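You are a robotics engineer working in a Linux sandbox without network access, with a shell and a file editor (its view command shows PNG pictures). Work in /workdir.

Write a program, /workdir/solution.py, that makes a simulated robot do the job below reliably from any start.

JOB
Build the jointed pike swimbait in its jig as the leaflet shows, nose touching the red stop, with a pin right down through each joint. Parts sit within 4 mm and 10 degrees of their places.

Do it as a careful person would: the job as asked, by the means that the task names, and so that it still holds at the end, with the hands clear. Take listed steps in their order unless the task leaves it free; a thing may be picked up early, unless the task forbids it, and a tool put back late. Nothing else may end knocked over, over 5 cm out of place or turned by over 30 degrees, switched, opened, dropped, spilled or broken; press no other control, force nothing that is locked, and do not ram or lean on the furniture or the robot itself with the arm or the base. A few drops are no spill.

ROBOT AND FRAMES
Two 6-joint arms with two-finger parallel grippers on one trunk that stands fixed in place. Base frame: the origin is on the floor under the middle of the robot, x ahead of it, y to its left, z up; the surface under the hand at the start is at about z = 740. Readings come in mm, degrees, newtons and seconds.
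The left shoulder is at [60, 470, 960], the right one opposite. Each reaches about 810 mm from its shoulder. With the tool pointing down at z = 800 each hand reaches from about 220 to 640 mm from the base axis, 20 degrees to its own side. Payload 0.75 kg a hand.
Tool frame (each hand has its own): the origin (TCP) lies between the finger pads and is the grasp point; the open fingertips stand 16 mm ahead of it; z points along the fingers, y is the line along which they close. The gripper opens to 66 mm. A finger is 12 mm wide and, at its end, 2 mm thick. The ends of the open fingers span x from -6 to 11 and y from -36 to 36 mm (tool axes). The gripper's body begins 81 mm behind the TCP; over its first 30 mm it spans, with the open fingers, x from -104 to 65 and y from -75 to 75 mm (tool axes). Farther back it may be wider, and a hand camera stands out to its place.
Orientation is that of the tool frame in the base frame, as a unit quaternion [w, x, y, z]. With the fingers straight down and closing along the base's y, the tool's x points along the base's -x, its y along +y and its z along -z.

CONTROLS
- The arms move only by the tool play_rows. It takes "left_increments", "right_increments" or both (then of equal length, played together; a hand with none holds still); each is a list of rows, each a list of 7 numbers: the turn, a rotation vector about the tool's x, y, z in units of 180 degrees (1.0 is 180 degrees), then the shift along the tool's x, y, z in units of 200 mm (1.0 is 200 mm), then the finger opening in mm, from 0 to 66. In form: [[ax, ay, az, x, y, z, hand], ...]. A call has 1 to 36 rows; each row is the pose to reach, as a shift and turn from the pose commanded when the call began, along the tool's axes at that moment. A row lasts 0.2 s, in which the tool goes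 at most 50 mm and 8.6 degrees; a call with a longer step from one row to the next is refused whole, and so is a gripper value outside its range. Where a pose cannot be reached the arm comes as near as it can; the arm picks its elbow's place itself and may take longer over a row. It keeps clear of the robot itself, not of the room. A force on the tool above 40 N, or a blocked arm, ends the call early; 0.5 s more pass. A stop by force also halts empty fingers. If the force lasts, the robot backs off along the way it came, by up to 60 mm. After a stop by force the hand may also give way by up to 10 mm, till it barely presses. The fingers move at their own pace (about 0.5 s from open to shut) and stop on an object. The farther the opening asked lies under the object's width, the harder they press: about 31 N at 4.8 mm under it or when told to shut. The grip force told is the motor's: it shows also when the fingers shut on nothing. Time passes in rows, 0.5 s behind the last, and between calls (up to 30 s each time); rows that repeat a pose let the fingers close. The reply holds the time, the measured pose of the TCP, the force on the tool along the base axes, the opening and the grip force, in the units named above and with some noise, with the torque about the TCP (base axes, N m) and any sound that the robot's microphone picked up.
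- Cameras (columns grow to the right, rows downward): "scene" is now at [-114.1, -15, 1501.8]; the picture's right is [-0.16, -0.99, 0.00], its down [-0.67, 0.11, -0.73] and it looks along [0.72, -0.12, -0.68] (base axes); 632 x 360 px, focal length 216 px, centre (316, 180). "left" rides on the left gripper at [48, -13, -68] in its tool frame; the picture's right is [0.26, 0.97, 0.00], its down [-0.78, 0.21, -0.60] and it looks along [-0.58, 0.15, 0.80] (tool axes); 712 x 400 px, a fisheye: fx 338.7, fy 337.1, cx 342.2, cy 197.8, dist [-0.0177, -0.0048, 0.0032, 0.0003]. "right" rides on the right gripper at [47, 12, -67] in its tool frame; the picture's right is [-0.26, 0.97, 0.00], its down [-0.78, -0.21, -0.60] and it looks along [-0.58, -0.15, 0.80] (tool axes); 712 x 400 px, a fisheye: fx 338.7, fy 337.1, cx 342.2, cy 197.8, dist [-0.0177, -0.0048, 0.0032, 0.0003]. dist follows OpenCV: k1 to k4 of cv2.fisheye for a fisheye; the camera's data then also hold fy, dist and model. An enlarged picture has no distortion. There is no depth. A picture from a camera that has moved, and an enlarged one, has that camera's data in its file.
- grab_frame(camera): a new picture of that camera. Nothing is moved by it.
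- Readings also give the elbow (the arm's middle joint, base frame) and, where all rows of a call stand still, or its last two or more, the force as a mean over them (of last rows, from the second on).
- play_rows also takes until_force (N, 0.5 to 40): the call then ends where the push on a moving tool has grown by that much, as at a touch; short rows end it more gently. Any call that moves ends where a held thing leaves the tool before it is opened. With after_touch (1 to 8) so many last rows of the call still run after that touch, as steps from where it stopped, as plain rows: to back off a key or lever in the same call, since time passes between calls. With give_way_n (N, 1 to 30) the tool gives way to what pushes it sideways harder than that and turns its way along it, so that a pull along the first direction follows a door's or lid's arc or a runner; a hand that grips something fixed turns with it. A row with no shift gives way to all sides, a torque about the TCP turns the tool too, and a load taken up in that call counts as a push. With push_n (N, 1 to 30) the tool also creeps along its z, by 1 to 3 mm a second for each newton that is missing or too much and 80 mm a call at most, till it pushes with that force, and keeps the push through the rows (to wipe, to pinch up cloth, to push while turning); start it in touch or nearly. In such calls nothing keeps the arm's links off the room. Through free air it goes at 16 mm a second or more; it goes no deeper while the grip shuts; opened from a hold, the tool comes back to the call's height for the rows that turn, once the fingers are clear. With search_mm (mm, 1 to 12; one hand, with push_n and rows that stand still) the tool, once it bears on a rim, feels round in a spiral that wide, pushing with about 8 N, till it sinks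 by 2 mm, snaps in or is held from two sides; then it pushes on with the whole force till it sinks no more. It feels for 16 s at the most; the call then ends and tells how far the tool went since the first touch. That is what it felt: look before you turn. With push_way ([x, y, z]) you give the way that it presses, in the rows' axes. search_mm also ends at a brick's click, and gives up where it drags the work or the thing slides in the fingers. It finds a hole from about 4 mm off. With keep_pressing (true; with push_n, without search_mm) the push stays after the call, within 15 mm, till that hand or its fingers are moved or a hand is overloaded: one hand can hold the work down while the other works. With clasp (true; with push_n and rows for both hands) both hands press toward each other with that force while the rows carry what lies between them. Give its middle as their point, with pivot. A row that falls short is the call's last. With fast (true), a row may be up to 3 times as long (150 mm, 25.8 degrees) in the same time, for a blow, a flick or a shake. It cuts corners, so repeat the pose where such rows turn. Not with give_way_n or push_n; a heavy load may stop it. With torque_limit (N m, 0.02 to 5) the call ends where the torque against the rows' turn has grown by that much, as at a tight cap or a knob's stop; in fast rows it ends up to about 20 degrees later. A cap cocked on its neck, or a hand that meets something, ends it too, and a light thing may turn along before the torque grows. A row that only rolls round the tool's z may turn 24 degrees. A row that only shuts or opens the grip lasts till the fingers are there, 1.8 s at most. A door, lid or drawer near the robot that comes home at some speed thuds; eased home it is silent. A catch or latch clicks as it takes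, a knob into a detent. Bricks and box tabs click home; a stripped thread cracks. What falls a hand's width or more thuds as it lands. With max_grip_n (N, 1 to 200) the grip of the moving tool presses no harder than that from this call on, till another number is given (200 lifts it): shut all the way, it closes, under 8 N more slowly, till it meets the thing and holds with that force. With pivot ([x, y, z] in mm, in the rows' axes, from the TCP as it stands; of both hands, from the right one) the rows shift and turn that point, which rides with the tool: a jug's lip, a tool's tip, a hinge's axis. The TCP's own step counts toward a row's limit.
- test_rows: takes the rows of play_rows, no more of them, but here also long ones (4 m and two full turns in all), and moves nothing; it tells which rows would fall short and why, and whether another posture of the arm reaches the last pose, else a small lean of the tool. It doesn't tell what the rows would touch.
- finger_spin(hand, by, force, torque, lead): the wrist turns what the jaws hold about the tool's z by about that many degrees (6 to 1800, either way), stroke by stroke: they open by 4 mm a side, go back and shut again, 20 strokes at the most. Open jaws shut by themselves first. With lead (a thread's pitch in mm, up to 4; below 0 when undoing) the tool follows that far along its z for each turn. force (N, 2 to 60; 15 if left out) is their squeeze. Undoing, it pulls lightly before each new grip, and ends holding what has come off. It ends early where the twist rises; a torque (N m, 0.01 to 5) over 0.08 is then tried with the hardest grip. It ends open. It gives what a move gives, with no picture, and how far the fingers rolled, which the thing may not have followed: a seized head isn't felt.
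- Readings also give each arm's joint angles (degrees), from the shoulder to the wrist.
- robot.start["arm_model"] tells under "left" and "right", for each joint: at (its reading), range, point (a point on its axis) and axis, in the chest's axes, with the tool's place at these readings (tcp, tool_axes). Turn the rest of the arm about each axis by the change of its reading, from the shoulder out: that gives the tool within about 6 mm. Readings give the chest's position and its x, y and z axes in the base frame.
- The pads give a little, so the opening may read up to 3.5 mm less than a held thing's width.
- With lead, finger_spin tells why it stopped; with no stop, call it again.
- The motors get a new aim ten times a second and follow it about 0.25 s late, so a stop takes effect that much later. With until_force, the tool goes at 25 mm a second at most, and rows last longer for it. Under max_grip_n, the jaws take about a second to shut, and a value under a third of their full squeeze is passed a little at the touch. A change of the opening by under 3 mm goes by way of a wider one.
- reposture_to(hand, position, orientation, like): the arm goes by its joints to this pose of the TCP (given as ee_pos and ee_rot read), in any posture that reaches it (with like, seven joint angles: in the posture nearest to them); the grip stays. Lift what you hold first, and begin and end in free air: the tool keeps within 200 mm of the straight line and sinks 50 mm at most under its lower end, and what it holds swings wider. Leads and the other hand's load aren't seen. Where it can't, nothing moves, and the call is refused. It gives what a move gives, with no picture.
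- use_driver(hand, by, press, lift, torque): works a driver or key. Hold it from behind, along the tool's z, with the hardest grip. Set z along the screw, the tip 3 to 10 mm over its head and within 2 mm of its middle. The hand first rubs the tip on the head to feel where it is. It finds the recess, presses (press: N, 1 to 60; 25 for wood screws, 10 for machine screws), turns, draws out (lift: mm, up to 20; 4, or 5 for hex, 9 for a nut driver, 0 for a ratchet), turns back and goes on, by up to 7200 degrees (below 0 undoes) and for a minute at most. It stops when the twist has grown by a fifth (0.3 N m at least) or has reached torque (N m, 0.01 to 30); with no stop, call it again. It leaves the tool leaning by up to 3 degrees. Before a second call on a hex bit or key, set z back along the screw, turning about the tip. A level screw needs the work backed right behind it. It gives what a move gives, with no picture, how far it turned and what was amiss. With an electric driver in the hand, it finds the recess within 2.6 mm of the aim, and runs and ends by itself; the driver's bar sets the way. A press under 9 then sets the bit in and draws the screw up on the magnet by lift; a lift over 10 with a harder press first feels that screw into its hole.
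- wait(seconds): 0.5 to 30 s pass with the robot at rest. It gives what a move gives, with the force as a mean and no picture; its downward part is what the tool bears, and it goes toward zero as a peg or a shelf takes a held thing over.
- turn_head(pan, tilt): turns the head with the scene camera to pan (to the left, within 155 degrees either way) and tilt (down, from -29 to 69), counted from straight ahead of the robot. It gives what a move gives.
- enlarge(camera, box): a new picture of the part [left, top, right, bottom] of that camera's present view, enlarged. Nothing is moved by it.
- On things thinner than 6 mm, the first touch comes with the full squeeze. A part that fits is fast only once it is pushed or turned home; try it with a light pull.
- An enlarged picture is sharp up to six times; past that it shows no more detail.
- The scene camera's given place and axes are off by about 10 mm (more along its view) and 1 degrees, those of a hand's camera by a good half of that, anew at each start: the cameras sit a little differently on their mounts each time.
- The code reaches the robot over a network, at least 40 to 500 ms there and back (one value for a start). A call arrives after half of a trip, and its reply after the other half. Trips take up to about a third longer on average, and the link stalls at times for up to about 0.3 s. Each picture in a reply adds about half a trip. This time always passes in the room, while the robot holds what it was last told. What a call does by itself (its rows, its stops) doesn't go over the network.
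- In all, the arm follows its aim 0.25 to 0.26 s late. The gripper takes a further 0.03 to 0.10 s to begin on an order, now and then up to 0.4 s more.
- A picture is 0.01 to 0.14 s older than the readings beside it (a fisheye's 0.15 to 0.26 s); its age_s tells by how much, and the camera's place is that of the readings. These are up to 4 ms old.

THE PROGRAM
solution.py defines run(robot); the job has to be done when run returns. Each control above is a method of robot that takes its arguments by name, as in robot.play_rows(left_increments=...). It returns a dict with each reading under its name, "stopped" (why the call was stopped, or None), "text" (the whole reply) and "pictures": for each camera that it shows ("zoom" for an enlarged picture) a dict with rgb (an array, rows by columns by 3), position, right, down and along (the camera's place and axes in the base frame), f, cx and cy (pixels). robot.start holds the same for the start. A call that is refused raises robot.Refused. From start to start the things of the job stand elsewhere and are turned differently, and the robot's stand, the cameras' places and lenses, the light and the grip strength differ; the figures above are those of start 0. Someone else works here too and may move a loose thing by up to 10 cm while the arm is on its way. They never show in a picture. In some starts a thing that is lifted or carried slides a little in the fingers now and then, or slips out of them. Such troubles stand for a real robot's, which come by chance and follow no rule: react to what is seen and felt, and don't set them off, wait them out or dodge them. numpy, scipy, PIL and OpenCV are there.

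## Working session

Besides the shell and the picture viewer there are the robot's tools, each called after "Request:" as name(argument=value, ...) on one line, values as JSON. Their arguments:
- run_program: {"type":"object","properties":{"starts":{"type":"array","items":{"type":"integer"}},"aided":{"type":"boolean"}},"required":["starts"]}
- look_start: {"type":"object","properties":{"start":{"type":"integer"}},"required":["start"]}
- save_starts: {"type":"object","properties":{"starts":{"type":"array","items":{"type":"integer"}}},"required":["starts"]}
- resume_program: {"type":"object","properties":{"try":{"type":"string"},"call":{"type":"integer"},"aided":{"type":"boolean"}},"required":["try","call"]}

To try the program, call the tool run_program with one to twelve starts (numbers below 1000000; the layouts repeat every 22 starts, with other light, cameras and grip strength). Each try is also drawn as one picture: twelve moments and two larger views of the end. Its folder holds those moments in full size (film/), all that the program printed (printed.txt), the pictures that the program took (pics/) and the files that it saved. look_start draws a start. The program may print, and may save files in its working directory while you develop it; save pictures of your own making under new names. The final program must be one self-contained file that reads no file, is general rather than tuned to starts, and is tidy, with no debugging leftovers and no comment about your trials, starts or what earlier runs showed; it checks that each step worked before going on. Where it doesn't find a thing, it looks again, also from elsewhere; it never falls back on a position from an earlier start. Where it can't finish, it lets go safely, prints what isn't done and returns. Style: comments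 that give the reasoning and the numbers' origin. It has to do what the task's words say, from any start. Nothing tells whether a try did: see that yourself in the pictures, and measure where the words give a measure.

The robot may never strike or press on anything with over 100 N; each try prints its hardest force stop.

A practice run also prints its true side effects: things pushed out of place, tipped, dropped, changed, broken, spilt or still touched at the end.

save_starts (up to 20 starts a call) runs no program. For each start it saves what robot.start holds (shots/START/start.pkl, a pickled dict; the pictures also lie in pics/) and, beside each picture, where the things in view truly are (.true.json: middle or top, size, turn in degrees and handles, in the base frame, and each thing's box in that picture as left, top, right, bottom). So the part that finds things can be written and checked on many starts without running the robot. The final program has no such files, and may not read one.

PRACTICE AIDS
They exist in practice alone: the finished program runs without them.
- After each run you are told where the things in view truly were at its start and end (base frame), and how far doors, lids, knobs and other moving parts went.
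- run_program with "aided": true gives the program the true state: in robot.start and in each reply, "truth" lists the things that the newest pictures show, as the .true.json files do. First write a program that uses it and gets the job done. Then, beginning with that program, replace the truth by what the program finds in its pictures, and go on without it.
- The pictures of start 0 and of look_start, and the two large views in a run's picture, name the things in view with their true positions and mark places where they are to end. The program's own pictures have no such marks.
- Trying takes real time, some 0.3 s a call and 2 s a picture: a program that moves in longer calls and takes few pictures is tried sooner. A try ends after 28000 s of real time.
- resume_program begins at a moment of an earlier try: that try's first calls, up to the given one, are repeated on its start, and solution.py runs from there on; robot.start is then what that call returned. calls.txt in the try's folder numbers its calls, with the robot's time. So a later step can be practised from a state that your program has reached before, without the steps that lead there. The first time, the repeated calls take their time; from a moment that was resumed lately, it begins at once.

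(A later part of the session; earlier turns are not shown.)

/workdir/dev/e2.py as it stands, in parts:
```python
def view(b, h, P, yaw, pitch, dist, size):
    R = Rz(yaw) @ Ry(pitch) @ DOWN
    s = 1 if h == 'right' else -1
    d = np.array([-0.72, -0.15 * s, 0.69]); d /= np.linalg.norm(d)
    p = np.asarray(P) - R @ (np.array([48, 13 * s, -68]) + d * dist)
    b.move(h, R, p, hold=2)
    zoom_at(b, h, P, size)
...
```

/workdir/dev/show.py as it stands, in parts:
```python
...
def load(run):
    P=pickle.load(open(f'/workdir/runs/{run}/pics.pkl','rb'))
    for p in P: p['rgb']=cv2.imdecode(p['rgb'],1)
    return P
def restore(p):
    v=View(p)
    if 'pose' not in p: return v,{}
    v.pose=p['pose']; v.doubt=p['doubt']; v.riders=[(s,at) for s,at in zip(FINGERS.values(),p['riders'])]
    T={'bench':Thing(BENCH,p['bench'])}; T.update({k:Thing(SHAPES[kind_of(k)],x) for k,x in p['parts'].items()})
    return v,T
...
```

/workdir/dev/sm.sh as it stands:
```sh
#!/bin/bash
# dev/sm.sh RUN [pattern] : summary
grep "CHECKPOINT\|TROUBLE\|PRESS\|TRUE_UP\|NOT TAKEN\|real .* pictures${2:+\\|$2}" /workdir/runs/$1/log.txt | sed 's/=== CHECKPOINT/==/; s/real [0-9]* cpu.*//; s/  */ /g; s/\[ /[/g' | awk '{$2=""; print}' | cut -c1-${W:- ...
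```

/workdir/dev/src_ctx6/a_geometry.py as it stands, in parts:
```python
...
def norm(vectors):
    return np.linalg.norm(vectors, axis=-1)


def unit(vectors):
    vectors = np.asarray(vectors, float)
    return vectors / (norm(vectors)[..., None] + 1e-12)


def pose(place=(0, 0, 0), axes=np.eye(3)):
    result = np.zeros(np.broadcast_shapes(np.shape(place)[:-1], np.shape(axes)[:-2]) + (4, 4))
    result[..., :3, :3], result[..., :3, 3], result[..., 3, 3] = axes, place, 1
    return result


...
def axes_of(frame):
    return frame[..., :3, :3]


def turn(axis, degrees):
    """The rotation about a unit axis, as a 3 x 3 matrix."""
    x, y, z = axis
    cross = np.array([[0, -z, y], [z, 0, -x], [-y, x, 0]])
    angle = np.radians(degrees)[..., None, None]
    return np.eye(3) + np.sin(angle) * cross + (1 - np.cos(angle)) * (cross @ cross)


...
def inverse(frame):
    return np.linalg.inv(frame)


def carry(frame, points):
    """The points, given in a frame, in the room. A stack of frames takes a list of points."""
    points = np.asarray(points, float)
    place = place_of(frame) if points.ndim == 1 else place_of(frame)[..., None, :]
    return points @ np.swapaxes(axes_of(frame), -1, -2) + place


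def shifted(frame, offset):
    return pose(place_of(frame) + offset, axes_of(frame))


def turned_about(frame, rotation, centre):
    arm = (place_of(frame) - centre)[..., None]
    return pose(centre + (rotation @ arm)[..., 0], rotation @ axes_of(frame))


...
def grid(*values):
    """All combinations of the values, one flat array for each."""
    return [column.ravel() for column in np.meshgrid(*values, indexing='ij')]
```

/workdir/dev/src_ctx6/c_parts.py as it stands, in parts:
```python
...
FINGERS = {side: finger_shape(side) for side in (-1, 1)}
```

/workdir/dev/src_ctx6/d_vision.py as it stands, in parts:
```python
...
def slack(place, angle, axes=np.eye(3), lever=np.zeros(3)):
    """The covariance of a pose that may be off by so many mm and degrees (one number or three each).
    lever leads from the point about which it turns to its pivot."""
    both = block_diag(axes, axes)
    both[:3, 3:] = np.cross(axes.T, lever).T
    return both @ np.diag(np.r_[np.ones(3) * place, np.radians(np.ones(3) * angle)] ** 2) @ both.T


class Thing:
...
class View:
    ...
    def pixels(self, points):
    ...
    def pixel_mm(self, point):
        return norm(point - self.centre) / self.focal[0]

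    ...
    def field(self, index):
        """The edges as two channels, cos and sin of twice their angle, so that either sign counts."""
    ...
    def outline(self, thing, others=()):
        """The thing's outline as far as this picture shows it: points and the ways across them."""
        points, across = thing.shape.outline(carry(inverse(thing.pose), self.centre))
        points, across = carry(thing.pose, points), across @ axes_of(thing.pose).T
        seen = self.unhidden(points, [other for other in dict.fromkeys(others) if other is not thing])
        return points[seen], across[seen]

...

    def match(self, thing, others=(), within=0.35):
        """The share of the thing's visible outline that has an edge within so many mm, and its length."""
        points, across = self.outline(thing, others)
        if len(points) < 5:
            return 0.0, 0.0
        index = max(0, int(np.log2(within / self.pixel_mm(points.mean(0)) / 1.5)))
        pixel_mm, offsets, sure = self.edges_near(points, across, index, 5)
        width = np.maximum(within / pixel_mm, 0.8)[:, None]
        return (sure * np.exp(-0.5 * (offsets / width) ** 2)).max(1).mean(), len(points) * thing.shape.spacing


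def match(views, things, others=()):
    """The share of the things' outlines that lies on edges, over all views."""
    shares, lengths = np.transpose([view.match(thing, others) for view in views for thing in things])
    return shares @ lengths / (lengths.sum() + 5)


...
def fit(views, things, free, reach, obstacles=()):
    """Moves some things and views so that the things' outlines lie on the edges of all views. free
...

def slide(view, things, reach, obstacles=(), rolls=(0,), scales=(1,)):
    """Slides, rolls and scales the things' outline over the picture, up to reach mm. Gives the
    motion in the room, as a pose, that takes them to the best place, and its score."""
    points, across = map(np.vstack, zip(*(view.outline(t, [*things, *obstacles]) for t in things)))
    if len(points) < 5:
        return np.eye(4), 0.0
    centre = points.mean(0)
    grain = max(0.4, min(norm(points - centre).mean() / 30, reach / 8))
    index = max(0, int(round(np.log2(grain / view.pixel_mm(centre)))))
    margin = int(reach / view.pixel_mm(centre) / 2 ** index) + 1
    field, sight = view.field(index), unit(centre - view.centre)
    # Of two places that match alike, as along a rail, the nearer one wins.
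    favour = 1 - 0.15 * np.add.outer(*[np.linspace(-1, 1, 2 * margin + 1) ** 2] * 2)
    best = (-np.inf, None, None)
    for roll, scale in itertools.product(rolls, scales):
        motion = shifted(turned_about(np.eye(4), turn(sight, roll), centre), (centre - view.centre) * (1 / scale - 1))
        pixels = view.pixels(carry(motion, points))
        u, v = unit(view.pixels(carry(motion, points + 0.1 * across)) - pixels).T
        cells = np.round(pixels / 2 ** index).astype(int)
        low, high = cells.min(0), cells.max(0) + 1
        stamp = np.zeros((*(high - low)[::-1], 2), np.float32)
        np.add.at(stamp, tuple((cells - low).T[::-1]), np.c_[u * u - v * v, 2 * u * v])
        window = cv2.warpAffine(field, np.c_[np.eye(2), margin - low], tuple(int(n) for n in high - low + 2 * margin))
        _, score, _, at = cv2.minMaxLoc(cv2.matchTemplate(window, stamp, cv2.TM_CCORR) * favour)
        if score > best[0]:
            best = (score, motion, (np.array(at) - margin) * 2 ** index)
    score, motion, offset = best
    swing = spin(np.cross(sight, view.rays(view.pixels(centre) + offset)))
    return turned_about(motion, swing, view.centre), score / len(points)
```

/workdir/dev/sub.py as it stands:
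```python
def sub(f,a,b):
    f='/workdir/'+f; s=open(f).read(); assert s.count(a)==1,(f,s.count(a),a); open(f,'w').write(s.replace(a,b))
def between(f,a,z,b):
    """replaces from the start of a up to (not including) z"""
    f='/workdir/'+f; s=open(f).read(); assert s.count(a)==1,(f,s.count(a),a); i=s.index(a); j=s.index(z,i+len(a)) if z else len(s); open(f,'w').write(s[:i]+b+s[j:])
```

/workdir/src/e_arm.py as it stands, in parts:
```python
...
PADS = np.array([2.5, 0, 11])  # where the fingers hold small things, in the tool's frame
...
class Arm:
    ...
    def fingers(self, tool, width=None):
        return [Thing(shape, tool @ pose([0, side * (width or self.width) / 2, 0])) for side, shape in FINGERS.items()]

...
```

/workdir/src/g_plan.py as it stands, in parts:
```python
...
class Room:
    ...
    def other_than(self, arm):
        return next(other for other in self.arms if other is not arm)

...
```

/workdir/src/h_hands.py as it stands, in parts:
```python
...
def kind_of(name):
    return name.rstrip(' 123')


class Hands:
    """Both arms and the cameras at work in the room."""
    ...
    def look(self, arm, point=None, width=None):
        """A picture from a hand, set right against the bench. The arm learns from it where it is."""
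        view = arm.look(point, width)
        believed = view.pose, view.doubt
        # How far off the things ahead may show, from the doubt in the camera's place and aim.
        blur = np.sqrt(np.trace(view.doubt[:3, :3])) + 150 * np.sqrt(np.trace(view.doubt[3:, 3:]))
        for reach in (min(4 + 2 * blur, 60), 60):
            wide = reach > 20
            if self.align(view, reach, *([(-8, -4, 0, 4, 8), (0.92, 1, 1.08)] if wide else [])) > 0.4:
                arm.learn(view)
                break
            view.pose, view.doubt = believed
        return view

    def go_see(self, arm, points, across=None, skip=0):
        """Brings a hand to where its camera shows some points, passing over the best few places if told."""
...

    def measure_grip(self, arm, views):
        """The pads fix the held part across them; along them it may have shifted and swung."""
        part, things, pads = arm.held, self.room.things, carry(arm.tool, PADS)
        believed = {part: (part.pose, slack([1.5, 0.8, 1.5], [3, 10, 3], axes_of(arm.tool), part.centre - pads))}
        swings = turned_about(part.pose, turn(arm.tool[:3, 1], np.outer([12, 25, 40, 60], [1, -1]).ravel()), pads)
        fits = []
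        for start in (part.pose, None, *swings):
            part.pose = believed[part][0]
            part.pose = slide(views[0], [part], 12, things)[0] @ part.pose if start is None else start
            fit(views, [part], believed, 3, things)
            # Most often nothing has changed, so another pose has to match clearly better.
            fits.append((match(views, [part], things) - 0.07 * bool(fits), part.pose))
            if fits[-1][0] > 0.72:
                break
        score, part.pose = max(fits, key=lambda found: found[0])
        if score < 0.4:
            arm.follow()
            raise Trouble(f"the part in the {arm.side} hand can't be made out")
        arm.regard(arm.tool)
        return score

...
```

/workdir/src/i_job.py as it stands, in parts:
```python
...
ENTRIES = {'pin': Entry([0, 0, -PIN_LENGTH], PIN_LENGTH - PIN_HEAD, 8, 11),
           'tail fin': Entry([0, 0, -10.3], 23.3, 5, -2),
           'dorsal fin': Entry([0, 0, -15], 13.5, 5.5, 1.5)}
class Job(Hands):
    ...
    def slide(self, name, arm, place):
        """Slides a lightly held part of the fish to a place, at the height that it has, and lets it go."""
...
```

```bash
cd /workdir; for s in 44 45 46 47 50 51 54 62; do echo == $s; grep "SIGHT pin . False" runs/028_start$s/log.txt | head -3 | cut -c1-170; done
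```

```text
== 44
 121  219.0 SIGHT pin 1 False [31, 32] tip [ 1.5  1.4 22.3] axis [-7.   4.3] host [ 0.8 -0.2  0.5] r[-0.5  0.3 -1.7] ['0.34', '0.84', '0.84', '0.79']
 125  224.0 SIGHT pin 1 False [34, 35] tip [ 1.6  1.2 20.9] axis [-8.6  5.3] host [ 0.8 -0.3  0.5] r[-0.6  0.3 -1.7] ['0.31', '0.82', '0.87', '0.86']
 129  229.8 SIGHT pin 1 False [37, 38] tip [ 2.   0.9 20. ] axis [-7.5  4.8] host [ 0.8 -0.3  0.5] r[-0.6  0.2 -1.6] ['0.29', '0.82', '0.86', '0.86']
== 45
 104  165.3 SIGHT pin 1 False [25, 26] tip [ 2.6  0.4 23.6] axis [-1.3  3.1] host [ 0.8 -1.5  0.6] r[-0.7  0.3 -1. ] ['0.35', '0.84', '0.85', '0.83']
 108  169.9 SIGHT pin 1 False [28, 29] tip [ 2.8  0.2 22.4] axis [-2.5  3.8] host [ 0.8 -1.4  0.7] r[-0.6  0.3 -1. ] ['0.33', '0.84', '0.88', '0.85']
 196  293.9 SIGHT pin 2 False [45, 46] tip [ 2.8  3.1 23.9] axis [-4.7  1. ] host [61.8 -1.9  0.4] r[-0.3  0.  -0.1] ['0.33', '0.83', '0.88', '0.76']
== 46
 104  160.2 SIGHT pin 1 False [25, 26] tip [ 3.2  1.2 23.6] axis [-7.7  4.9] host [ 1.2 -1.6  0.6] r[-0.8  0.4 -0.7] ['0.24', '0.85', '0.84', '0.91']
 108  164.5 SIGHT pin 1 False [28, 29] tip [ 3.5  1.2 22.6] axis [-9.4  5.8] host [ 1.2 -1.6  0.6] r[-0.4  0.3 -0.6] ['0.30', '0.83', '0.85', '0.91']
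 112  169.5 SIGHT pin 1 False [31, 32] tip [ 3.6  1.2 21.5] axis [-10.4   6.3] host [ 1.3 -1.6  0.6] r[-0.3  0.2 -0.6] ['0.31', '0.81', '0.83', '0.90']
== 47
 140  240.9 SIGHT pin 1 False [33, 34] tip [ 1.5  1.8 23.9] axis [-4.3  1.7] host [-0.3 -0.6 -0. ] r[-0.2  0.4 -0.6] ['0.26', '0.84', '0.83', '0.87']
 144  244.9 SIGHT pin 1 False [36, 37] tip [ 1.7  1.5 23.7] axis [-9.2  4.2] host [-0.1 -0.5 -0. ] r[ 0.1  0.3 -0.6] ['0.30', '0.79', '0.80', '0.87']
 148  249.4 SIGHT pin 1 False [39, 40] tip [ 1.4  1.3 23. ] axis [-8.8  4.3] host [-0.  -0.5 -0.1] r[-0.1  0.3 -0.8] ['0.31', '0.80', '0.82', '0.87']
== 50
 155  226.1 SIGHT pin 1 False [34, 35] tip [ 0.4 -1.3 24.9] axis [-3.   3.8] host [-0.1 -2.2  0.3] r[-0.4  0.5  0. ] ['0.28', '0.83', '0.81', '0.91']
 159  231.2 SIGHT pin 1 False [37, 38] tip [ 2.3 -3.  22.7] axis [-8.   8.3] host [ 0.2 -2.3  0.4] r[-0.8  0.5 -0.2] ['0.27', '0.73', '0.79', '0.88']
 163  237.6 SIGHT pin 1 False [40, 41] tip [ 1.  -1.6 22.3] axis [-4.7  5.2] host [ 0.5 -2.3  0.6] r[-0.5  0.4 -0.2] ['0.34', '0.77', '0.84', '0.86']
== 51
 109  161.8 SIGHT pin 1 False [25, 26] tip [ 2.3  3.  26. ] axis [-3.9  3. ] host [ 1.  -0.8  0.6] r[-0.9  0.3 -1.7] ['0.27', '0.85', '0.84', '0.80']
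 113  164.9 SIGHT pin 1 False [28, 29] tip [ 2.9  2.5 25. ] axis [-4.5  3.5] host [ 0.8 -0.7  0.7] r[-0.5  0.4 -1.5] ['0.25', '0.83', '0.86', '0.80']
 117  168.8 SIGHT pin 1 False [31, 32] tip [ 2.6  2.5 23.8] axis [-5.3  3.9] host [ 0.8 -0.7  0.7] r[-0.6  0.4 -1.6] ['0.25', '0.82', '0.85', '0.80']
== 54
 327  473.7 SIGHT pin 3 False [61, 62] tip [ 7.1  1.  20.1] axis [-9.   5.2] host [112.8  -2.1   0.4] r[ 0.1 -0.1 -0.8] ['0.32', '0.78', '0.82', '0.88']
 331  477.4 SIGHT pin 3 False [64, 65] tip [ 7.1  0.6 18.9] axis [-9.1  5.4] host [112.7  -2.1   0.5] r[ 0.3  0.1 -0.8] ['0.29', '0.79', '0.81', '0.90']
 335  484.0 SIGHT pin 3 False [67, 68] tip [ 7.4 -0.1 17.8] axis [-8.1  5.1] host [112.5  -2.3   0.6] r[ 0.2  0.1 -0.7] ['0.25', '0.78', '0.72', '0.90']
== 62
 131  210.4 SIGHT pin 1 False [27, 28] tip [ 2.3  0.6 26.6] axis [-7.4  4.1] host [ 0.1 -0.8  0.1] r[-0.1  0.3  0. ] ['0.31', '0.86', '0.83', '0.88']
 135  213.9 SIGHT pin 1 False [30, 31] tip [ 2.7  0.3 26.1] axis [-9.8  5.7] host [ 0.2 -0.8  0.3] r[-0.3  0.2 -0.1] ['0.28', '0.86', '0.84', '0.87']
 139  217.7 SIGHT pin 1 False [33, 34] tip [ 2.5  0.4 25.4] axis [-9.1  5.2] host [ 0.3 -0.8  0.3] r[-0.2  0.2 -0.1] ['0.28', '0.86', '0.85', '0.87']
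```

```bash
cd /workdir && cat dev/show.py | head -30; python3 dev/show.py 028_start46 3 480 25 26 28 29 31 32
```

```text
"""python3 dev/show.py RUN cols size idx[r] ... (r = raw, no overlay)"""
exec(open('/workdir/dev/base.py').read())
def load(run):
    P=pickle.load(open(f'/workdir/runs/{run}/pics.pkl','rb'))
    for p in P: p['rgb']=cv2.imdecode(p['rgb'],1)
    return P
def restore(p):
    v=View(p)
    if 'pose' not in p: return v,{}
    v.pose=p['pose']; v.doubt=p['doubt']; v.riders=[(s,at) for s,at in zip(FINGERS.values(),p['riders'])]
    T={'bench':Thing(BENCH,p['bench'])}; T.update({k:Thing(SHAPES[kind_of(k)],x) for k,x in p['parts'].items()})
    return v,T
if __name__=='__main__' and len(sys.argv)>4:
    P=load(sys.argv[1]); ims=[]
    for a in sys.argv[4:]:
        v,T=restore(P[int(a.rstrip('r'))])
        ims.append(v.rgb if a.endswith('r') or not T else overlay(v,[*T.values(),*(Thing(s,v.pose@at) for s,at in v.riders)]))
    mont(ims,int(sys.argv[2]),int(sys.argv[3]),labels=sys.argv[4:])
```

View /workdir/pics/m.png

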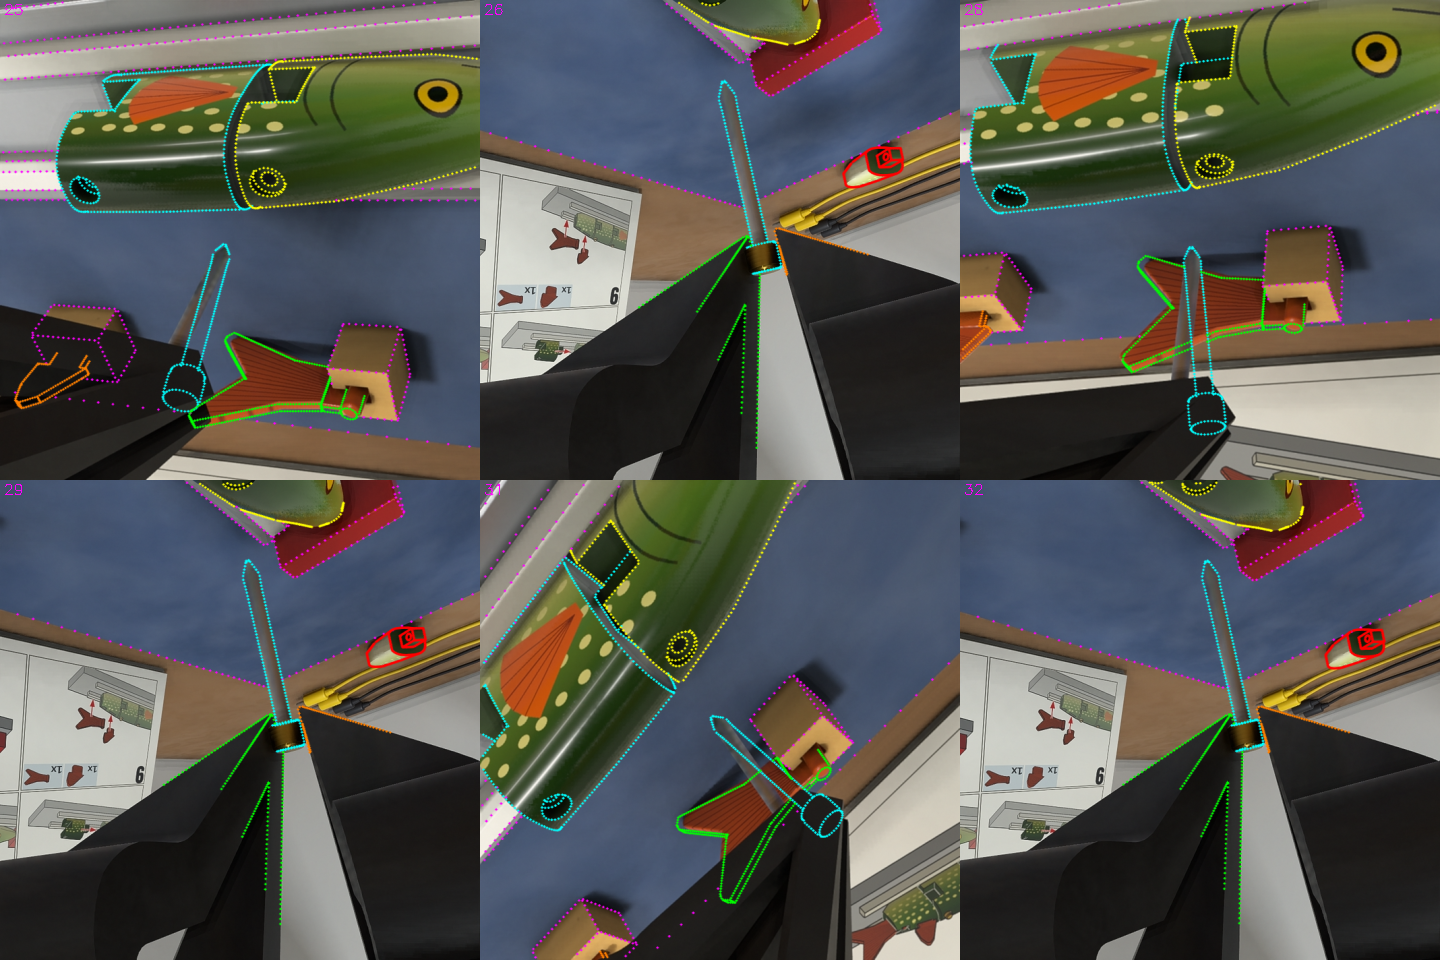

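```bash
cd /workdir && cat > dev/t7.py <<'EOF'
import sys,re
sys.argv=sys.argv[:1]+sys.argv[1:3]
exec(open('/workdir/dev/show.py').read())
import glob
for run in sorted(glob.glob('/workdir/runs/'+sys.argv[1]+'*')):
    run=os.path.basename(run); P=load(run); seen=set()
    for line in open(f'/workdir/runs/{run}/log.txt'):
        m=re.search(r'SIGHT (.*) (True|False) \[(\d+), (\d+)\]',line)
        if not m or m[1] in seen: continue
        seen.add(m[1]); (w,T),(h,_)=restore(P[int(m[3])]),restore(P[int(m[4])]); part=T[m[1]]
        F=[Thing(s,h.pose@at) for s,at in h.riders]; things=[*T.values(),*F]
        motion,score=slide(w,F,10,things); c=carry(F[0].pose,[2.5,0,11])
        s0=match([w],F,things)
        for f in F: f.pose=motion@f.pose
        tool=axes_of(F[0].pose)
        print(run[-2:],m[1],m[2],'fingers %.2f -> %.2f'%(s0,match([w],F,things)),'shift(tool)',(carry(motion,c)-c)@tool,'view sd',np.sqrt(np.diag(h.doubt))*[1,1,1,57,57,57])
EOF
python3 dev/t7.py 028
```

```text
44 pin 1 False fingers 0.46 -> 0.79 shift(tool) [-0.45 -0.1   0.61] view sd [0.14 0.15 0.11 0.03 0.03 0.05]
45 pin 1 False fingers 0.47 -> 0.84 shift(tool) [-0.47 -0.15  0.59] view sd [0.13 0.14 0.11 0.03 0.03 0.04]
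45 pin 2 False fingers 0.41 -> 0.79 shift(tool) [-0.5  -0.12  1.08] view sd [0.1  0.1  0.1  0.02 0.02 0.03]
46 pin 1 False fingers 0.33 -> 0.68 shift(tool) [-0.55 -0.26  0.4 ] view sd [0.16 0.22 0.19 0.03 0.04 0.06]
47 pin 1 False fingers 0.35 -> 0.76 shift(tool) [-0.55 -0.14  1.5 ] view sd [0.17 0.22 0.16 0.03 0.04 0.06]
49 pin 1 True fingers 0.31 -> 0.68 shift(tool) [-0.94 -0.34  1.17] view sd [0.1  0.13 0.1  0.03 0.03 0.04]
49 pin 2 True fingers 0.34 -> 0.79 shift(tool) [-0.65 -0.14  0.99] view sd [0.09 0.1  0.1  0.03 0.03 0.03]
49 pin 3 True fingers 0.42 -> 0.76 shift(tool) [-0.59 -0.24  0.42] view sd [0.08 0.1  0.1  0.03 0.03 0.02]
49 tail fin True fingers 0.59 -> 0.84 shift(tool) [-0.21 -0.36  1.3 ] view sd [0.17 0.23 0.15 0.12 0.07 0.04]
49 dorsal fin True fingers 0.45 -> 0.83 shift(tool) [-0.45  0.13  0.8 ] view sd [0.06 0.08 0.1  0.03 0.03 0.02]
50 pin 1 False fingers 0.50 -> 0.83 shift(tool) [-0.49  0.09  1.1 ] view sd [0.13 0.16 0.12 0.03 0.03 0.05]
51 pin 1 False fingers 0.45 -> 0.84 shift(tool) [-0.82 -0.13  1.77] view sd [0.15 0.19 0.16 0.03 0.04 0.06]
53 pin 1 True fingers 0.70 -> 0.80 shift(tool) [-0.52 -0.12  0.03] view sd [0.11 0.14 0.1  0.03 0.03 0.04]
53 pin 2 True fingers 0.50 -> 0.77 shift(tool) [-0.5  -0.17  0.54] view sd [0.11 0.1  0.1  0.02 0.02 0.03]
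53 pin 3 True fingers 0.64 -> 0.78 shift(tool) [-0.6  -0.14 -0.01] view sd [0.08 0.09 0.12 0.03 0.03 0.02]
53 tail fin True fingers 0.33 -> 0.79 shift(tool) [-0.14 -0.48  0.69] view sd [0.16 0.23 0.14 0.1  0.06 0.04]
53 dorsal fin True fingers 0.55 -> 0.79 shift(tool) [-0.4   0.05  0.59] view sd [0.06 0.09 0.1  0.03 0.02 0.01]
54 pin 1 True fingers 0.26 -> 0.77 shift(tool) [-0.98 -0.46  0.93] view sd [0.24 0.23 0.18 0.08 0.07 0.03]
54 pin 2 True fingers 0.39 -> 0.81 shift(tool) [-0.39 -0.26  0.55] view sd [0.17 0.19 0.1  0.06 0.05 0.02]
54 pin 3 False fingers 0.66 -> 0.77 shift(tool) [-0.6  -0.11 -0.04] view sd [0.07 0.09 0.1  0.02 0.02 0.01]
55 pin 1 False fingers 0.41 -> 0.83 shift(tool) [-0.49 -0.19  0.55] view sd [0.12 0.16 0.1  0.03 0.03 0.04]
55 pin 2 True fingers 0.36 -> 0.84 shift(tool) [-0.14  0.02  1.06] view sd [0.1  0.12 0.11 0.04 0.03 0.03]
55 pin 3 True fingers 0.58 -> 0.65 shift(tool) [-0.68  0.08  1.15] view sd [0.08 0.1  0.12 0.03 0.03 0.02]
55 tail fin True fingers 0.51 -> 0.76 shift(tool) [ 0.03 -0.68  1.07] view sd [0.18 0.25 0.15 0.12 0.07 0.04]
55 dorsal fin True fingers 0.38 -> 0.75 shift(tool) [-0.85  0.26  1.45] view sd [0.06 0.1  0.1  0.03 0.03 0.02]
56 pin 1 True fingers 0.44 -> 0.77 shift(tool) [-0.49 -0.25  0.47] view sd [0.24 0.23 0.18 0.07 0.07 0.03]
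56 pin 2 True fingers 0.58 -> 0.73 shift(tool) [-0.4  -0.27  0.54] view sd [0.18 0.21 0.12 0.06 0.05 0.02]
56 pin 3 True fingers 0.39 -> 0.84 shift(tool) [-0.55 -0.25  0.6 ] view sd [0.2  0.24 0.12 0.08 0.06 0.02]
56 tail fin True fingers 0.61 -> 0.69 shift(tool) [-0.13  0.2   0.86] view sd [0.08 0.08 0.09 0.03 0.03 0.02]
56 dorsal fin True fingers 0.66 -> 0.78 shift(tool) [0.33 0.4  0.41] view sd [0.06 0.09 0.08 0.02 0.02 0.01]
62 pin 1 False fingers 0.39 -> 0.76 shift(tool) [-0.84 -0.3   1.23] view sd [0.13 0.15 0.11 0.03 0.03 0.05]
```

```bash
cd /workdir && grep -A22 "CHECKPOINT pin 1" runs/028_start46/log.txt | grep -v "align\|TRUTH" | cut -c1-170; python3 dev/show.py 028_start46 4 400 20 21 25r 26r
```

```text
  83  126.6 === CHECKPOINT pin 1 real 258 cpu 13
  83  126.6 take pin 1 right at [ 0.  0. -3.] tilt 50 camera down
  84  131.2 travel r [317.3  67.2  85.4] r[-97.5  97.5  45.5] miss [-0.2 -1.1 -0.2] q [ 44.  38.  88. -68.  35.  97.] F[-3.4 -4.1  1.1] w66.0 g0
  85  131.2 track pin 1 pics [21] 0.80 [316.6  76.3  23.7] r[-1.5 -0.9  0. ] moved [ 0.5  0.4  0.2 -0.9  1.5  0. ]
  86  133.2    glide r miss [-1.1 -1.   0.8] F[-4.1 -3.6  1.1] w23.9 g0 
  86  133.2 settle r True 1 miss [-1.1 -1.   0.8] F[-4.1 -3.6  1.1] w23.9 g0
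  87  133.2 track pin 1 pics [22] 0.78 [316.7  76.8  24.1] r[-2.  -1.2  0. ] moved [ 0.4 -0.2  0.4 -0.3  0.5 -0. ]
  88  135.0    glide r miss [0.1 0.4 0.1] F[-3.3 -3.7  2.3] w23.9 g0 
  88  135.0 settle r True 1 miss [0.1 0.4 0.1] F[-3.3 -3.7  2.3] w23.9 g0
  90  137.2 sink r True 2 miss [0.5 1.  1.2] F[-1.7 -2.2  1.4] w23.9 g0
  91  138.5 fingers r F[-3.3 -1.4  2.6] w6.2 g22
  92  139.8    glide r miss [ 1.9 -1.3 -1.5] F[-0.1 -1.8 -2.2] w6.2 g22  held [317.6  77.5  28.6] r[-1.9  0.2 -0.3]
  93  141.1    glide r miss [ 0.3  1.3 -0.8] F[ 1.2  0.7 -3.7] w6.2 g22  held [316.   80.2  33.8] r[-2.2  0.3  0.1]
  94  142.4    glide r miss [-0.5 -0.5  0.5] F[ 3.7  3.1 -3.6] w6.2 g22  held [315.2  78.6  40.4] r[-1.7 -0.2  0.1]
  95  143.9    glide r miss [-1.3 -1.4  0.3] F[ 3.5  3.7 -2.9] w6.2 g22  held [314.4  77.9  46.7] r[-2.2  0.1  0.4]
  95  143.9 draw_out True 4 F[ 3.5  3.7 -2.9] w6.2 g22
  96  145.6    glide r miss [ 0.6  1.  -0.2] F[ 0.1  0.  -2.4] w6.2 g22  held [314.9  78.9  88.5] r[-1.9 -0.   0.2]
  98  153.4 travel r [ 75.3  -4.  112.3] r[-152.7   30.2   74.7] miss [1.7 1.4 0.9] q [ 49.  53.  54.  38.  29. -45.] F[-5.5 -5.7  1.5] w6.2 g22
 100  156.7 land r False 1 miss [-2.2  2.  11.7] F[-1.6 -1.1  1.9] w6.2 g22
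--
 113  173.8 === CHECKPOINT pin 1 real 347 cpu 18
 115  179.8 travel r [ 80.1  -5.  110.1] r[-147.3   13.    92.7] miss [-0.3  1.  -0.6] q [ 45.  54.  60.  80.  31. -95.] F[0.9 0.7 0.6] w6.2 g22
 117  183.2 land r False 1 miss [0.5 0.9 9.1] F[-2.2 -3.3  1.8] w6.2 g22
 122  192.0 grip pin 1 pics [35, 36] 0.54 moved (tool axes) [ 0.1  0.  -0.  -0.1 -1.3  0.2]
 122  192.0 SIGHT pin 1 False [35, 36] tip [-0.4  1.4 20.9] axis [1.8 0.2] host [ 1.1 -1.7  0.6] r[-0.6  0.2 -0.7] ['0.27', '0.85', '0.82', '0.92']
 126  195.7 grip pin 1 pics [38, 39] 0.54 moved (tool axes) [ 0.2  0.  -0.5 -0.1 -0.5  0.1]
 126  195.7 SIGHT pin 1 False [38, 39] tip [-0.2  1.4 20.9] axis [2.5 0.1] host [ 1.2 -1.4  0.3] r[-0.3  0.1 -0.7] ['0.27', '0.85', '0.84', '0.93']
 131  204.9 grip pin 1 pics [41, 42] 0.54 moved (tool axes) [ 0.  -0.  -0.1 -0.  -0.1  0.1]
 131  204.9 SIGHT pin 1 False [41, 42] tip [-0.2  1.6 20.3] axis [2.7 0.2] host [ 1.1 -2.1  0.3] r[-0.3  0.  -0.2] ['0.29', '0.85', '0.87', '0.94']
 131  204.9 TROUBLE the pin 1 and its hole can't be made out
 132  208.9    glide r miss [ 0.2 -1.1 -0.9] F[-0.2 -0.8 -1.9] w6.2 g22  held [ 70.2  -1.6 152.2] r[ 1.4  2.5 79.1]
 132  208.9 === CHECKPOINT pin 1 real 428 cpu 22
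 134  214.8 travel r [ 78.8  -4.8 110.6] r[-149.4   12.3   89.6] miss [1.5 3.6 1.3] q [ 45.  54.  58.  71.  31. -87.] F[-3.1 -2.8  1.2] w6.2 g22
 136  218.1 land r False 1 miss [-1.3  0.9 11.9] F[0.1 1.5 1.2] w6.2 g22
 141  227.0 grip pin 1 pics [45, 46] 0.54 moved (tool axes) [-0.8 -0.2  1.6  0.1 -2.  -0.3]
 141  227.0 SIGHT pin 1 False [45, 46] tip [-3.   1.8 21.4] axis [ 1.8 -0.5] host [ 1.  -1.6  0.4] r[-0.4  0.1 -0.7] ['0.34', '0.79', '0.82', '0.94']
 145  232.4 grip pin 1 pics [48, 49] 0.48 moved (tool axes) [-0.2  0.   0.1 -0.5 11.1  1.2]
 145  232.4 SIGHT pin 1 False [48, 49] tip [ 5.4 -0.7 21.3] axis [-10.7   3.3] host [ 1.  -1.7  0.3] r[ 0.   0.  -0.4] ['0.32', '0.73', '0.88', '0.94']
 149  237.7 grip pin 1 pics [51, 52] 0.51 moved (tool axes) [-0.1 -0.2  1.2  0.3 -6.1 -0.5]
 149  237.7 SIGHT pin 1 False [51, 52] tip [ 0.6  0.6 19.6] axis [-4.8  1.8] host [ 1.1 -1.4  0.3] r[-0.  -0.  -0.7] ['0.25', '0.81', '0.85', '0.92']
 149  237.7 TROUBLE the pin 1 and its hole can't be made out
 150  242.2    glide r miss [-1.4  0.6 -1.8] F[ 0.7  0.4 -2.3] w6.2 g23  held [ 63.7   0.3 150.4] r[-5.2 -2.6 78.9]
 150  242.2 === CHECKPOINT pin 1 real 522 cpu 27
 150  242.2 TROUBLE no hand can bring the pin 1 to its place
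 151  244.4    glide r miss [ 0.7 -0.8  0.6] F[-0.1  0.4 -3.4] w6.2 g22  held [ 64.5  -0.5 200.9] r[-5.1 -2.5 78.7]
 151  244.4 === CHECKPOINT pin 1 real 526 cpu 27
 151  244.4 TROUBLE no hand can bring the pin 1 to its place
 152  246.7    glide r miss [-1.  -1.3  0.1] F[ 0.6  1.2 -2.8] w6.2 g22  held [ 63.4  -1.8 251.1] r[-4.9 -2.7 79.3]
 152  246.7 === CHECKPOINT pin 1 real 530 cpu 28
 152  246.7 TROUBLE no hand can bring the pin 1 to its place
 153  248.9    glide r miss [ 0.3 -1.   2.3] F[-7.5 -7.4 -2.6] w6.2 g22  held [ 63.7  -2.8 303.3] r[-5.  -2.6 79.3]
 156  262.8 === CHECKPOINT end
 156  262.8 real 557 s, 53 pictures
```

View /workdir/pics/m.png

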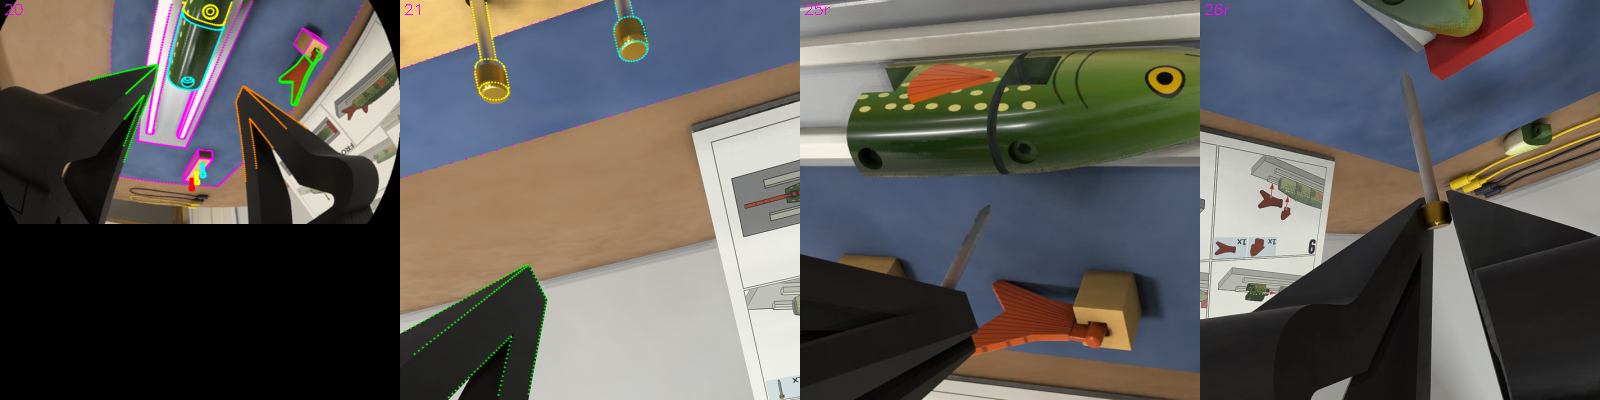

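```bash
cd /workdir && cat > /tmp/e4.py <<'EOF'
exec(open('/workdir/dev/sub.py').read())
sub('src/d_vision.py','''    def match(self, thing, others=(), within=0.35):''','''    def support(self, thing, others, shifts):
        """For each of many shifts of a thing, how much of its outline lies along edges; and its length."""
        points, across = self.outline(thing, others)
        if len(points) < 5:
            return np.zeros(len(shifts)), 0
        index = max(0, int(round(np.log2(0.5 / self.pixel_mm(points.mean(0))))))
        u, v = unit(self.pixels(points + 0.1 * across) - self.pixels(points)).T
        edges = cv2.remap(self.field(index), np.float32(self.pixels(points + shifts[:, None]) / 2 ** index), None, cv2.INTER_LINEAR)
        return edges[..., 0] @ (u * u - v * v) + edges[..., 1] @ (2 * u * v), len(points)

    def match(self, thing, others=(), within=0.35):''')
sub('src/d_vision.py','''def slide(view, things''','''def search_plane(views, thing, others, pivot, axes):
    """The thing's likeliest poses, best first, if it may have swung by up to 60 degrees about the
    y axis through a pivot and shifted by up to 8 mm along x and z."""
    x, z = grid(*[np.linspace(-8, 8, 21)] * 2)
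    shifts, found = np.c_[x, 0 * x, z] @ axes.T, []
    for swing in range(-60, 61, 3):
        trial = Thing(thing.shape, turned_about(thing.pose, turn(axes[:, 1], swing), pivot))
        supports, counts = zip(*(view.support(trial, [other for other in others if other is not thing], shifts) for view in views))
        scores = sum(supports) / (sum(counts) + 20) * (1 - (norm(shifts) / 30) ** 2 - (swing / 180) ** 2)
        found.append((scores.max(), shifted(trial.pose, shifts[scores.argmax()])))
    return [frame for _, frame in sorted(found, key=lambda best: -best[0])]


def slide(view, things''')
between('src/h_hands.py','''    def measure_grip(self''','''        score, part.pose = max(fits''','''    def measure_grip(self, arm, views):
        """The pads fix the held part across them; along them it may have shifted and swung."""
        part, things, pads, axes = arm.held, self.room.things, carry(arm.tool, PADS), axes_of(arm.tool)
        believed, fits = part.pose, []

        def settle_from(start):
            part.pose = start
            fit(views, [part], {part: (start, slack([1.5, 0.8, 1.5], [3, 6, 3], axes, part.centre - pads))}, 2.5, things)
            fits.append((np.mean([match([view], [part], things) for view in views]), part.pose))

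        settle_from(believed)
        if fits[0][0] < 0.72:
            # Most often nothing has changed, so another pose has to match clearly better.
            fits[0], part.pose = (fits[0][0] + 0.04, fits[0][1]), believed
            for start in search_plane(views, part, things, pads, axes)[:3]:
                settle_from(start)
''')
sub('src/h_hands.py','''            view.pose, view.doubt = believed
        return view''','''            view.pose, view.doubt = believed
        other = self.room.other_than(arm)
        view.riders += [(finger.shape, inverse(view.pose) @ finger.pose) for finger in other.fingers(other.tool)]
        return view''')
sub('dev/show.py',"zip(FINGERS.values(),p['riders'])","zip([*FINGERS.values()]*2,p['riders'])")
EOF
python3 /tmp/e4.py; cat > dev/t7.py <<'EOF'
import sys,re,time,types
sys.argv=sys.argv[:3]
exec(open('/workdir/dev/show.py').read())
import glob
ims=[]; rng=np.random.default_rng(0)
for run in sorted(glob.glob('/workdir/runs/'+sys.argv[1]+'*')):
    run=os.path.basename(run); P=load(run); seen=set()
    for line in open(f'/workdir/runs/{run}/log.txt'):
        m=re.search(r'SIGHT (.*) (True|False) \[(\d+), (\d+)\]',line)
        if not m or m[1] in seen: continue
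        seen.add(m[1]); (w,T),(h,_)=restore(P[int(m[3])]),restore(P[int(m[4])]); part=T[m[1]]
        F=[Thing(s,h.pose@at) for s,at in h.riders[:2]]; w.riders=w.riders[:2]+[(f.shape,inverse(w.pose)@f.pose) for f in F]
        tool=between(F[0].pose,F[1].pose,0.5); arm=types.SimpleNamespace(held=part,tool=tool,regard=lambda t:None,follow=lambda:None)
        me=types.SimpleNamespace(room=types.SimpleNamespace(things=list(T.values()))); p0=part.pose; out=[]; tip=ENTRIES[kind_of(m[1])].tip
        for k in range(3):
            part.pose=p0 if k==0 else shifted(turned_about(p1,turn(tool[:3,1],rng.uniform(-25,25)),carry(tool,PADS)),axes_of(tool)@(rng.uniform(-5,5,3)*[1,.1,1]))
            t0=time.time()
            try: s=Hands.measure_grip(me,arm,[w,h])
            except Trouble: s=0
            if k==0: p1=part.pose; out.append('%.2f/%.2f'%(match([w],[part],T.values()),match([h],[part],T.values()))); out.append(str(carry(inverse(tool)@part.pose,[0,0,-3]).round(1)))
            else: out.append('d%.1f'%norm(carry(part.pose,tip)-carry(p1,tip)))
        print(run[-2:],m[1],m[2],*out,'%.1fs'%(time.time()-t0))
EOF
python3 dev/t7.py 028
```

```text
44 pin 1 False 0.77/0.80 [ 4.1 -0.1  7.2] d0.1 d0.2 0.0s
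45 pin 1 False 0.76/0.78 [ 2.8 -0.2  8.6] d0.1 d0.1 0.6s
45 pin 2 False 0.78/0.78 [ 4.1 -0.3  7.9] d0.0 d0.2 0.6s
46 pin 1 False 0.68/0.81 [ 4.9 -0.2  8.3] d0.0 d0.1 0.0s
47 pin 1 False 0.67/0.83 [ 3.8 -0.2  8. ] d0.3 d0.2 0.0s
49 pin 1 True 0.69/0.73 [ 1.7 -0.3 11.5] d0.1 d0.1 0.8s
49 pin 2 True 0.82/0.71 [ 1.5 -0.2  9.8] d0.1 d0.1 0.7s
49 pin 3 True 0.75/0.71 [ 2.2 -0.1  9.3] d0.3 d0.0 0.1s
49 tail fin True 0.67/0.64 [12.3  0.4 24.2] d0.2 d0.2 0.9s
49 dorsal fin True 0.73/0.72 [ 8.3  0.  24.2] d0.3 d0.0 0.6s
50 pin 1 False 0.65/0.79 [ 2.4 -0.2  7.9] d0.1 d0.3 0.0s
51 pin 1 False 0.75/0.78 [ 4.4 -0.3  7. ] d0.1 d0.1 0.6s
53 pin 1 True 0.80/0.79 [ 2.6 -0.1  8.5] d0.0 d0.1 0.0s
53 pin 2 True 0.83/0.80 [ 2.9 -0.2  7.1] d0.5 d0.1 0.6s
53 pin 3 True 0.78/0.77 [ 2.  -0.2  9. ] d0.0 d0.0 0.6s
53 tail fin True 0.76/0.68 [21.3 -0.1 27. ] d0.1 d0.1 0.1s
53 dorsal fin True 0.75/0.74 [ 7.6  0.1 23.1] d0.1 d0.2 0.0s
54 pin 1 True 0.70/0.84 [1.9 0.2 9.7] d0.3 d1.9 0.0s
54 pin 2 True 0.73/0.82 [ 3.3 -0.2 12.5] d0.1 d0.9 0.0s
54 pin 3 False 0.70/0.77 [3.1 0.  8.3] d0.1 d0.2 0.6s
55 pin 1 False 0.78/0.73 [ 4.6 -0.1  8.8] d0.1 d0.0 0.0s
55 pin 2 True 0.70/0.76 [ 2.1 -0.1  8.4] d0.0 d0.1 0.1s
55 pin 3 True 0.73/0.73 [ 0.7 -0.1  8.8] d0.1 d0.1 0.6s
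55 tail fin True 0.71/0.69 [22.2 -0.6 29.5] d0.8 d0.0 0.8s
55 dorsal fin True 0.76/0.71 [ 8.   0.  24.1] d0.1 d0.3 0.6s
56 pin 1 True 0.77/0.85 [ 2.5  0.1 10.8] d0.0 d0.9 0.0s
56 pin 2 True 0.83/0.72 [2.5 0.2 9.2] d3.2 d0.4 0.6s
56 pin 3 True 0.77/0.78 [ 3.3  0.2 10.3] d0.5 d0.3 0.6s
56 tail fin True 0.67/0.77 [-15.2   0.3  29.2] d1.0 d0.8 1.1s
56 dorsal fin True 0.77/0.76 [ 8.4 -0.3 25.2] d0.2 d0.1 0.0s
62 pin 1 False 0.75/0.78 [ 1.9 -0.4  7.2] d0.1 d0.2 0.1s
```

```bash
cd /workdir && for s in 44 47 49 53 55 56 62 54; do echo -n "$s: "; W=70 dev/sm.sh 028_start$s "REPLY" | sed "s/TROUBLE the pin . and its hole can't be made out/x/g" | cut -c1-700; done; grep -B8 -A6 "left the tool" runs/028_start47/log.txt | grep -v align | cut -c1-200 | head -24;  grep -B6 -A4 "slipped" runs/028_start44/log.txt | grep -v align| cut -c1-170
```

```text
44: 22  == head|32  TROUBLE the head has slipped out of the left hand|33  REPLY play_rows stopped in row 1 (left hand): the held thing left |33  TROUBLE the left arm was stopped (stopped in row 1 (left hand): th|33  == head|63  == chest|93  == pin 1|129  x|130  == pin 1|145  x|146  == pin 1|272  TROUBLE the pin 1 doesn't find its hole|273  == pin 1|288  x|289  == pin 1|305  x|308  == end|308  real 981 s, 97 pictures|
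47: 19  == head|31  REPLY play_rows stopped in row 9 (left hand): the held thing left |31  TROUBLE the left arm was stopped (stopped in row 9 (left hand): th|31  TROUBLE the head has slipped out of the left hand|34  == head|84  == chest|116  == pin 1|148  x|149  == pin 1|149  TROUBLE no hand can bring the pin 1 to its place|150  == pin 1|150  TROUBLE no hand can bring the pin 1 to its place|151  == pin 1|151  TROUBLE no hand can bring the pin 1 to its place|152  == pin 1|152  TROUBLE no hand can bring the pin 1 to its place|155  == end|155  real 529 s, 41 pictures|
49: 21  == head|50  == chest|80  == pin 1|130  == belly|165  TRUE_UP belly {}|177  == pin 2|217  == tail|244  == pin 3|289  TRUE_UP tail {}|317  == tail fin|386  == dorsal fin|435  == finish|443  TRUE_UP tail fin {'centred': True}|490  TRUE_UP tail fin {'centred': True}|515  == end|515  real 1341 s, 123 pictures|
53: 22  == head|87  == chest|118  == pin 1|157  == belly|205  == pin 2|252  == tail|283  == pin 3|320  == tail fin|381  == dorsal fin|428  == finish|439  == end|439  real 1197 s, 91 pictures|
55: 22  == head|24  NOT TAKEN|55  == chest|84  == pin 1|137  == belly|167  TROUBLE the right arm was stopped (out of reach)|168  == belly|218  == pin 2|256  == tail|284  == pin 3|332  == tail fin|386  == dorsal fin|424  == finish|432  TRUE_UP belly {'centred': True}|457  TRUE_UP belly {'centred': True}|481  TRUE_UP belly {'centred': True}|504  TRUE_UP belly {'centred': True}|529  == end|529  real 1462 s, 137 pictures|
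56: 23  == head|25  NOT TAKEN|59  == chest|88  == pin 1|142  == belly|167  == pin 2|211  == tail|238  == pin 3|285  == tail fin|402  == dorsal fin|444  == finish|452  TRUE_UP head {'centred': True}|476  == end|476  real 1323 s, 119 pictures|
62: 21  == head|74  == chest|102  == pin 1|139  x|140  == pin 1|155  x|156  == pin 1|173  x|174  == pin 1|258  TROUBLE the pin 1 doesn't find its hole|259  == pin 1|259  TROUBLE no hand can bring the pin 1 to its place|260  == pin 1|260  TROUBLE no hand can bring the pin 1 to its place|263  == end|263  real 864 s, 83 pictures|
54: 22  == head|58  == chest|114  == pin 1|173  == belly|203  == pin 2|252  TRUE_UP belly {}|273  == tail|305  == pin 3|335  x|336  == pin 3|354  x|355  == pin 3|374  x|375  == pin 3|392  x|393  == pin 3|408  x|409  == pin 3|426  x|430  == end|430  real 1194 s, 119 pictures|
  24   53.8 track head pics [11] 0.68 [-140.3  -46.6   -9. ] r[  10.3   20.5 -118.4] moved [0.6 0.2 0.2 0.1 0.4 0.1]
  25   55.8    glide l miss [-0.1  1.7 -0. ] F[-2.5  2.   1. ] w42.0 g0 
  26   56.7 settle l True 2 miss [-0.8 -1.2 -1.1] F[ 1.6 -1.3  0.3] w42.0 g0
  28   58.9 sink l True 2 miss [-0.  -1.5 -0.1] F[ 0.4 -0.7  0.7] w42.0 g0
  29   60.2 fingers l F[ 0.1 -0.1  2.3] w25.7 g33
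  30   62.2    glide l miss [1.1 0.4 1.9] F[-0.9  0.3 -3.3] w25.7 g33  held [-138.   -46.8   52.9] r[  10.7   20.4 -118.8]
  31   64.7 REPLY play_rows stopped in row 9 (left hand): the held thing left the tool; the commanded pose is now the measured one ["left joints allow a turn about the tool's z of: [220.0, -120.0]", '
  31   64.7 TROUBLE the left arm was stopped (stopped in row 9 (left hand): the held thing left the tool; the commanded pose is now the measured one)
  31   64.7 TROUBLE the head has slipped out of the left hand
  33   66.9 fingers l F[ 2.9 -1.7 -1.4] w16.0 g0
  34   68.7    glide l miss [-0.1 -0.5  3. ] F[-0.8  0.  -3.2] w16.0 g0 
  34   68.7 === CHECKPOINT head real 129 cpu 11
  34   68.7 TRUTH chest seg [-181.   -1.    4.] y-175 t0;
  39   71.6 survey head [-129.1  -93.2  -16.9] r[-82.6  51.6 -53.6]; chest [-150.3    3.1  -18.7] r[   0.1    0.4 -175.1]; belly [404.2 -72.2 -18.1] r[ -0.8   0.4 103.3]; tail [-112.   -55.1  -17.5] r
  27   68.3 track head pics [12] 0.73 [-160.1  -94.5  -29.8] r[ -0.2   1.4 -19.3] moved [ 0.1  0.2  1.   0.  -0.4  0.1]
  28   70.6    glide l miss [ 0.6 -0.6  1. ] F[ 0.7 -0.6  1.4] w41.8 g0 
  28   70.6 settle l True 1 miss [ 0.6 -0.6  1. ] F[ 0.7 -0.6  1.4] w41.8 g0
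  30   73.2 sink l True 2 miss [ 0.4 -0.7  0.8] F[0.4 0.6 1.5] w41.8 g0
  31   74.7 fingers l F[0.2 0.3 3.4] w25.8 g26
  32   76.9    glide l miss [-0.1  0.8  2.1] F[ 0.1 -0.4 -1.9] w0.0 g20  held [-160.2  -93.7   32.5] r[  0.5   1.5 -19.8]
  32   76.9 TROUBLE the head has slipped out of the left hand
  33   77.9 REPLY play_rows stopped in row 1 (left hand): the held thing left the tool; the commanded pose is now the measured one ["left joints allow a turn about the to
  33   77.9 TROUBLE the left arm was stopped (stopped in row 1 (left hand): the held thing left the tool; the commanded pose is now the measured one)
  33   77.9 === CHECKPOINT head real 139 cpu 11
  33   77.9 TRUTH chest seg [-47. -18.   4.] y85 t0;
```

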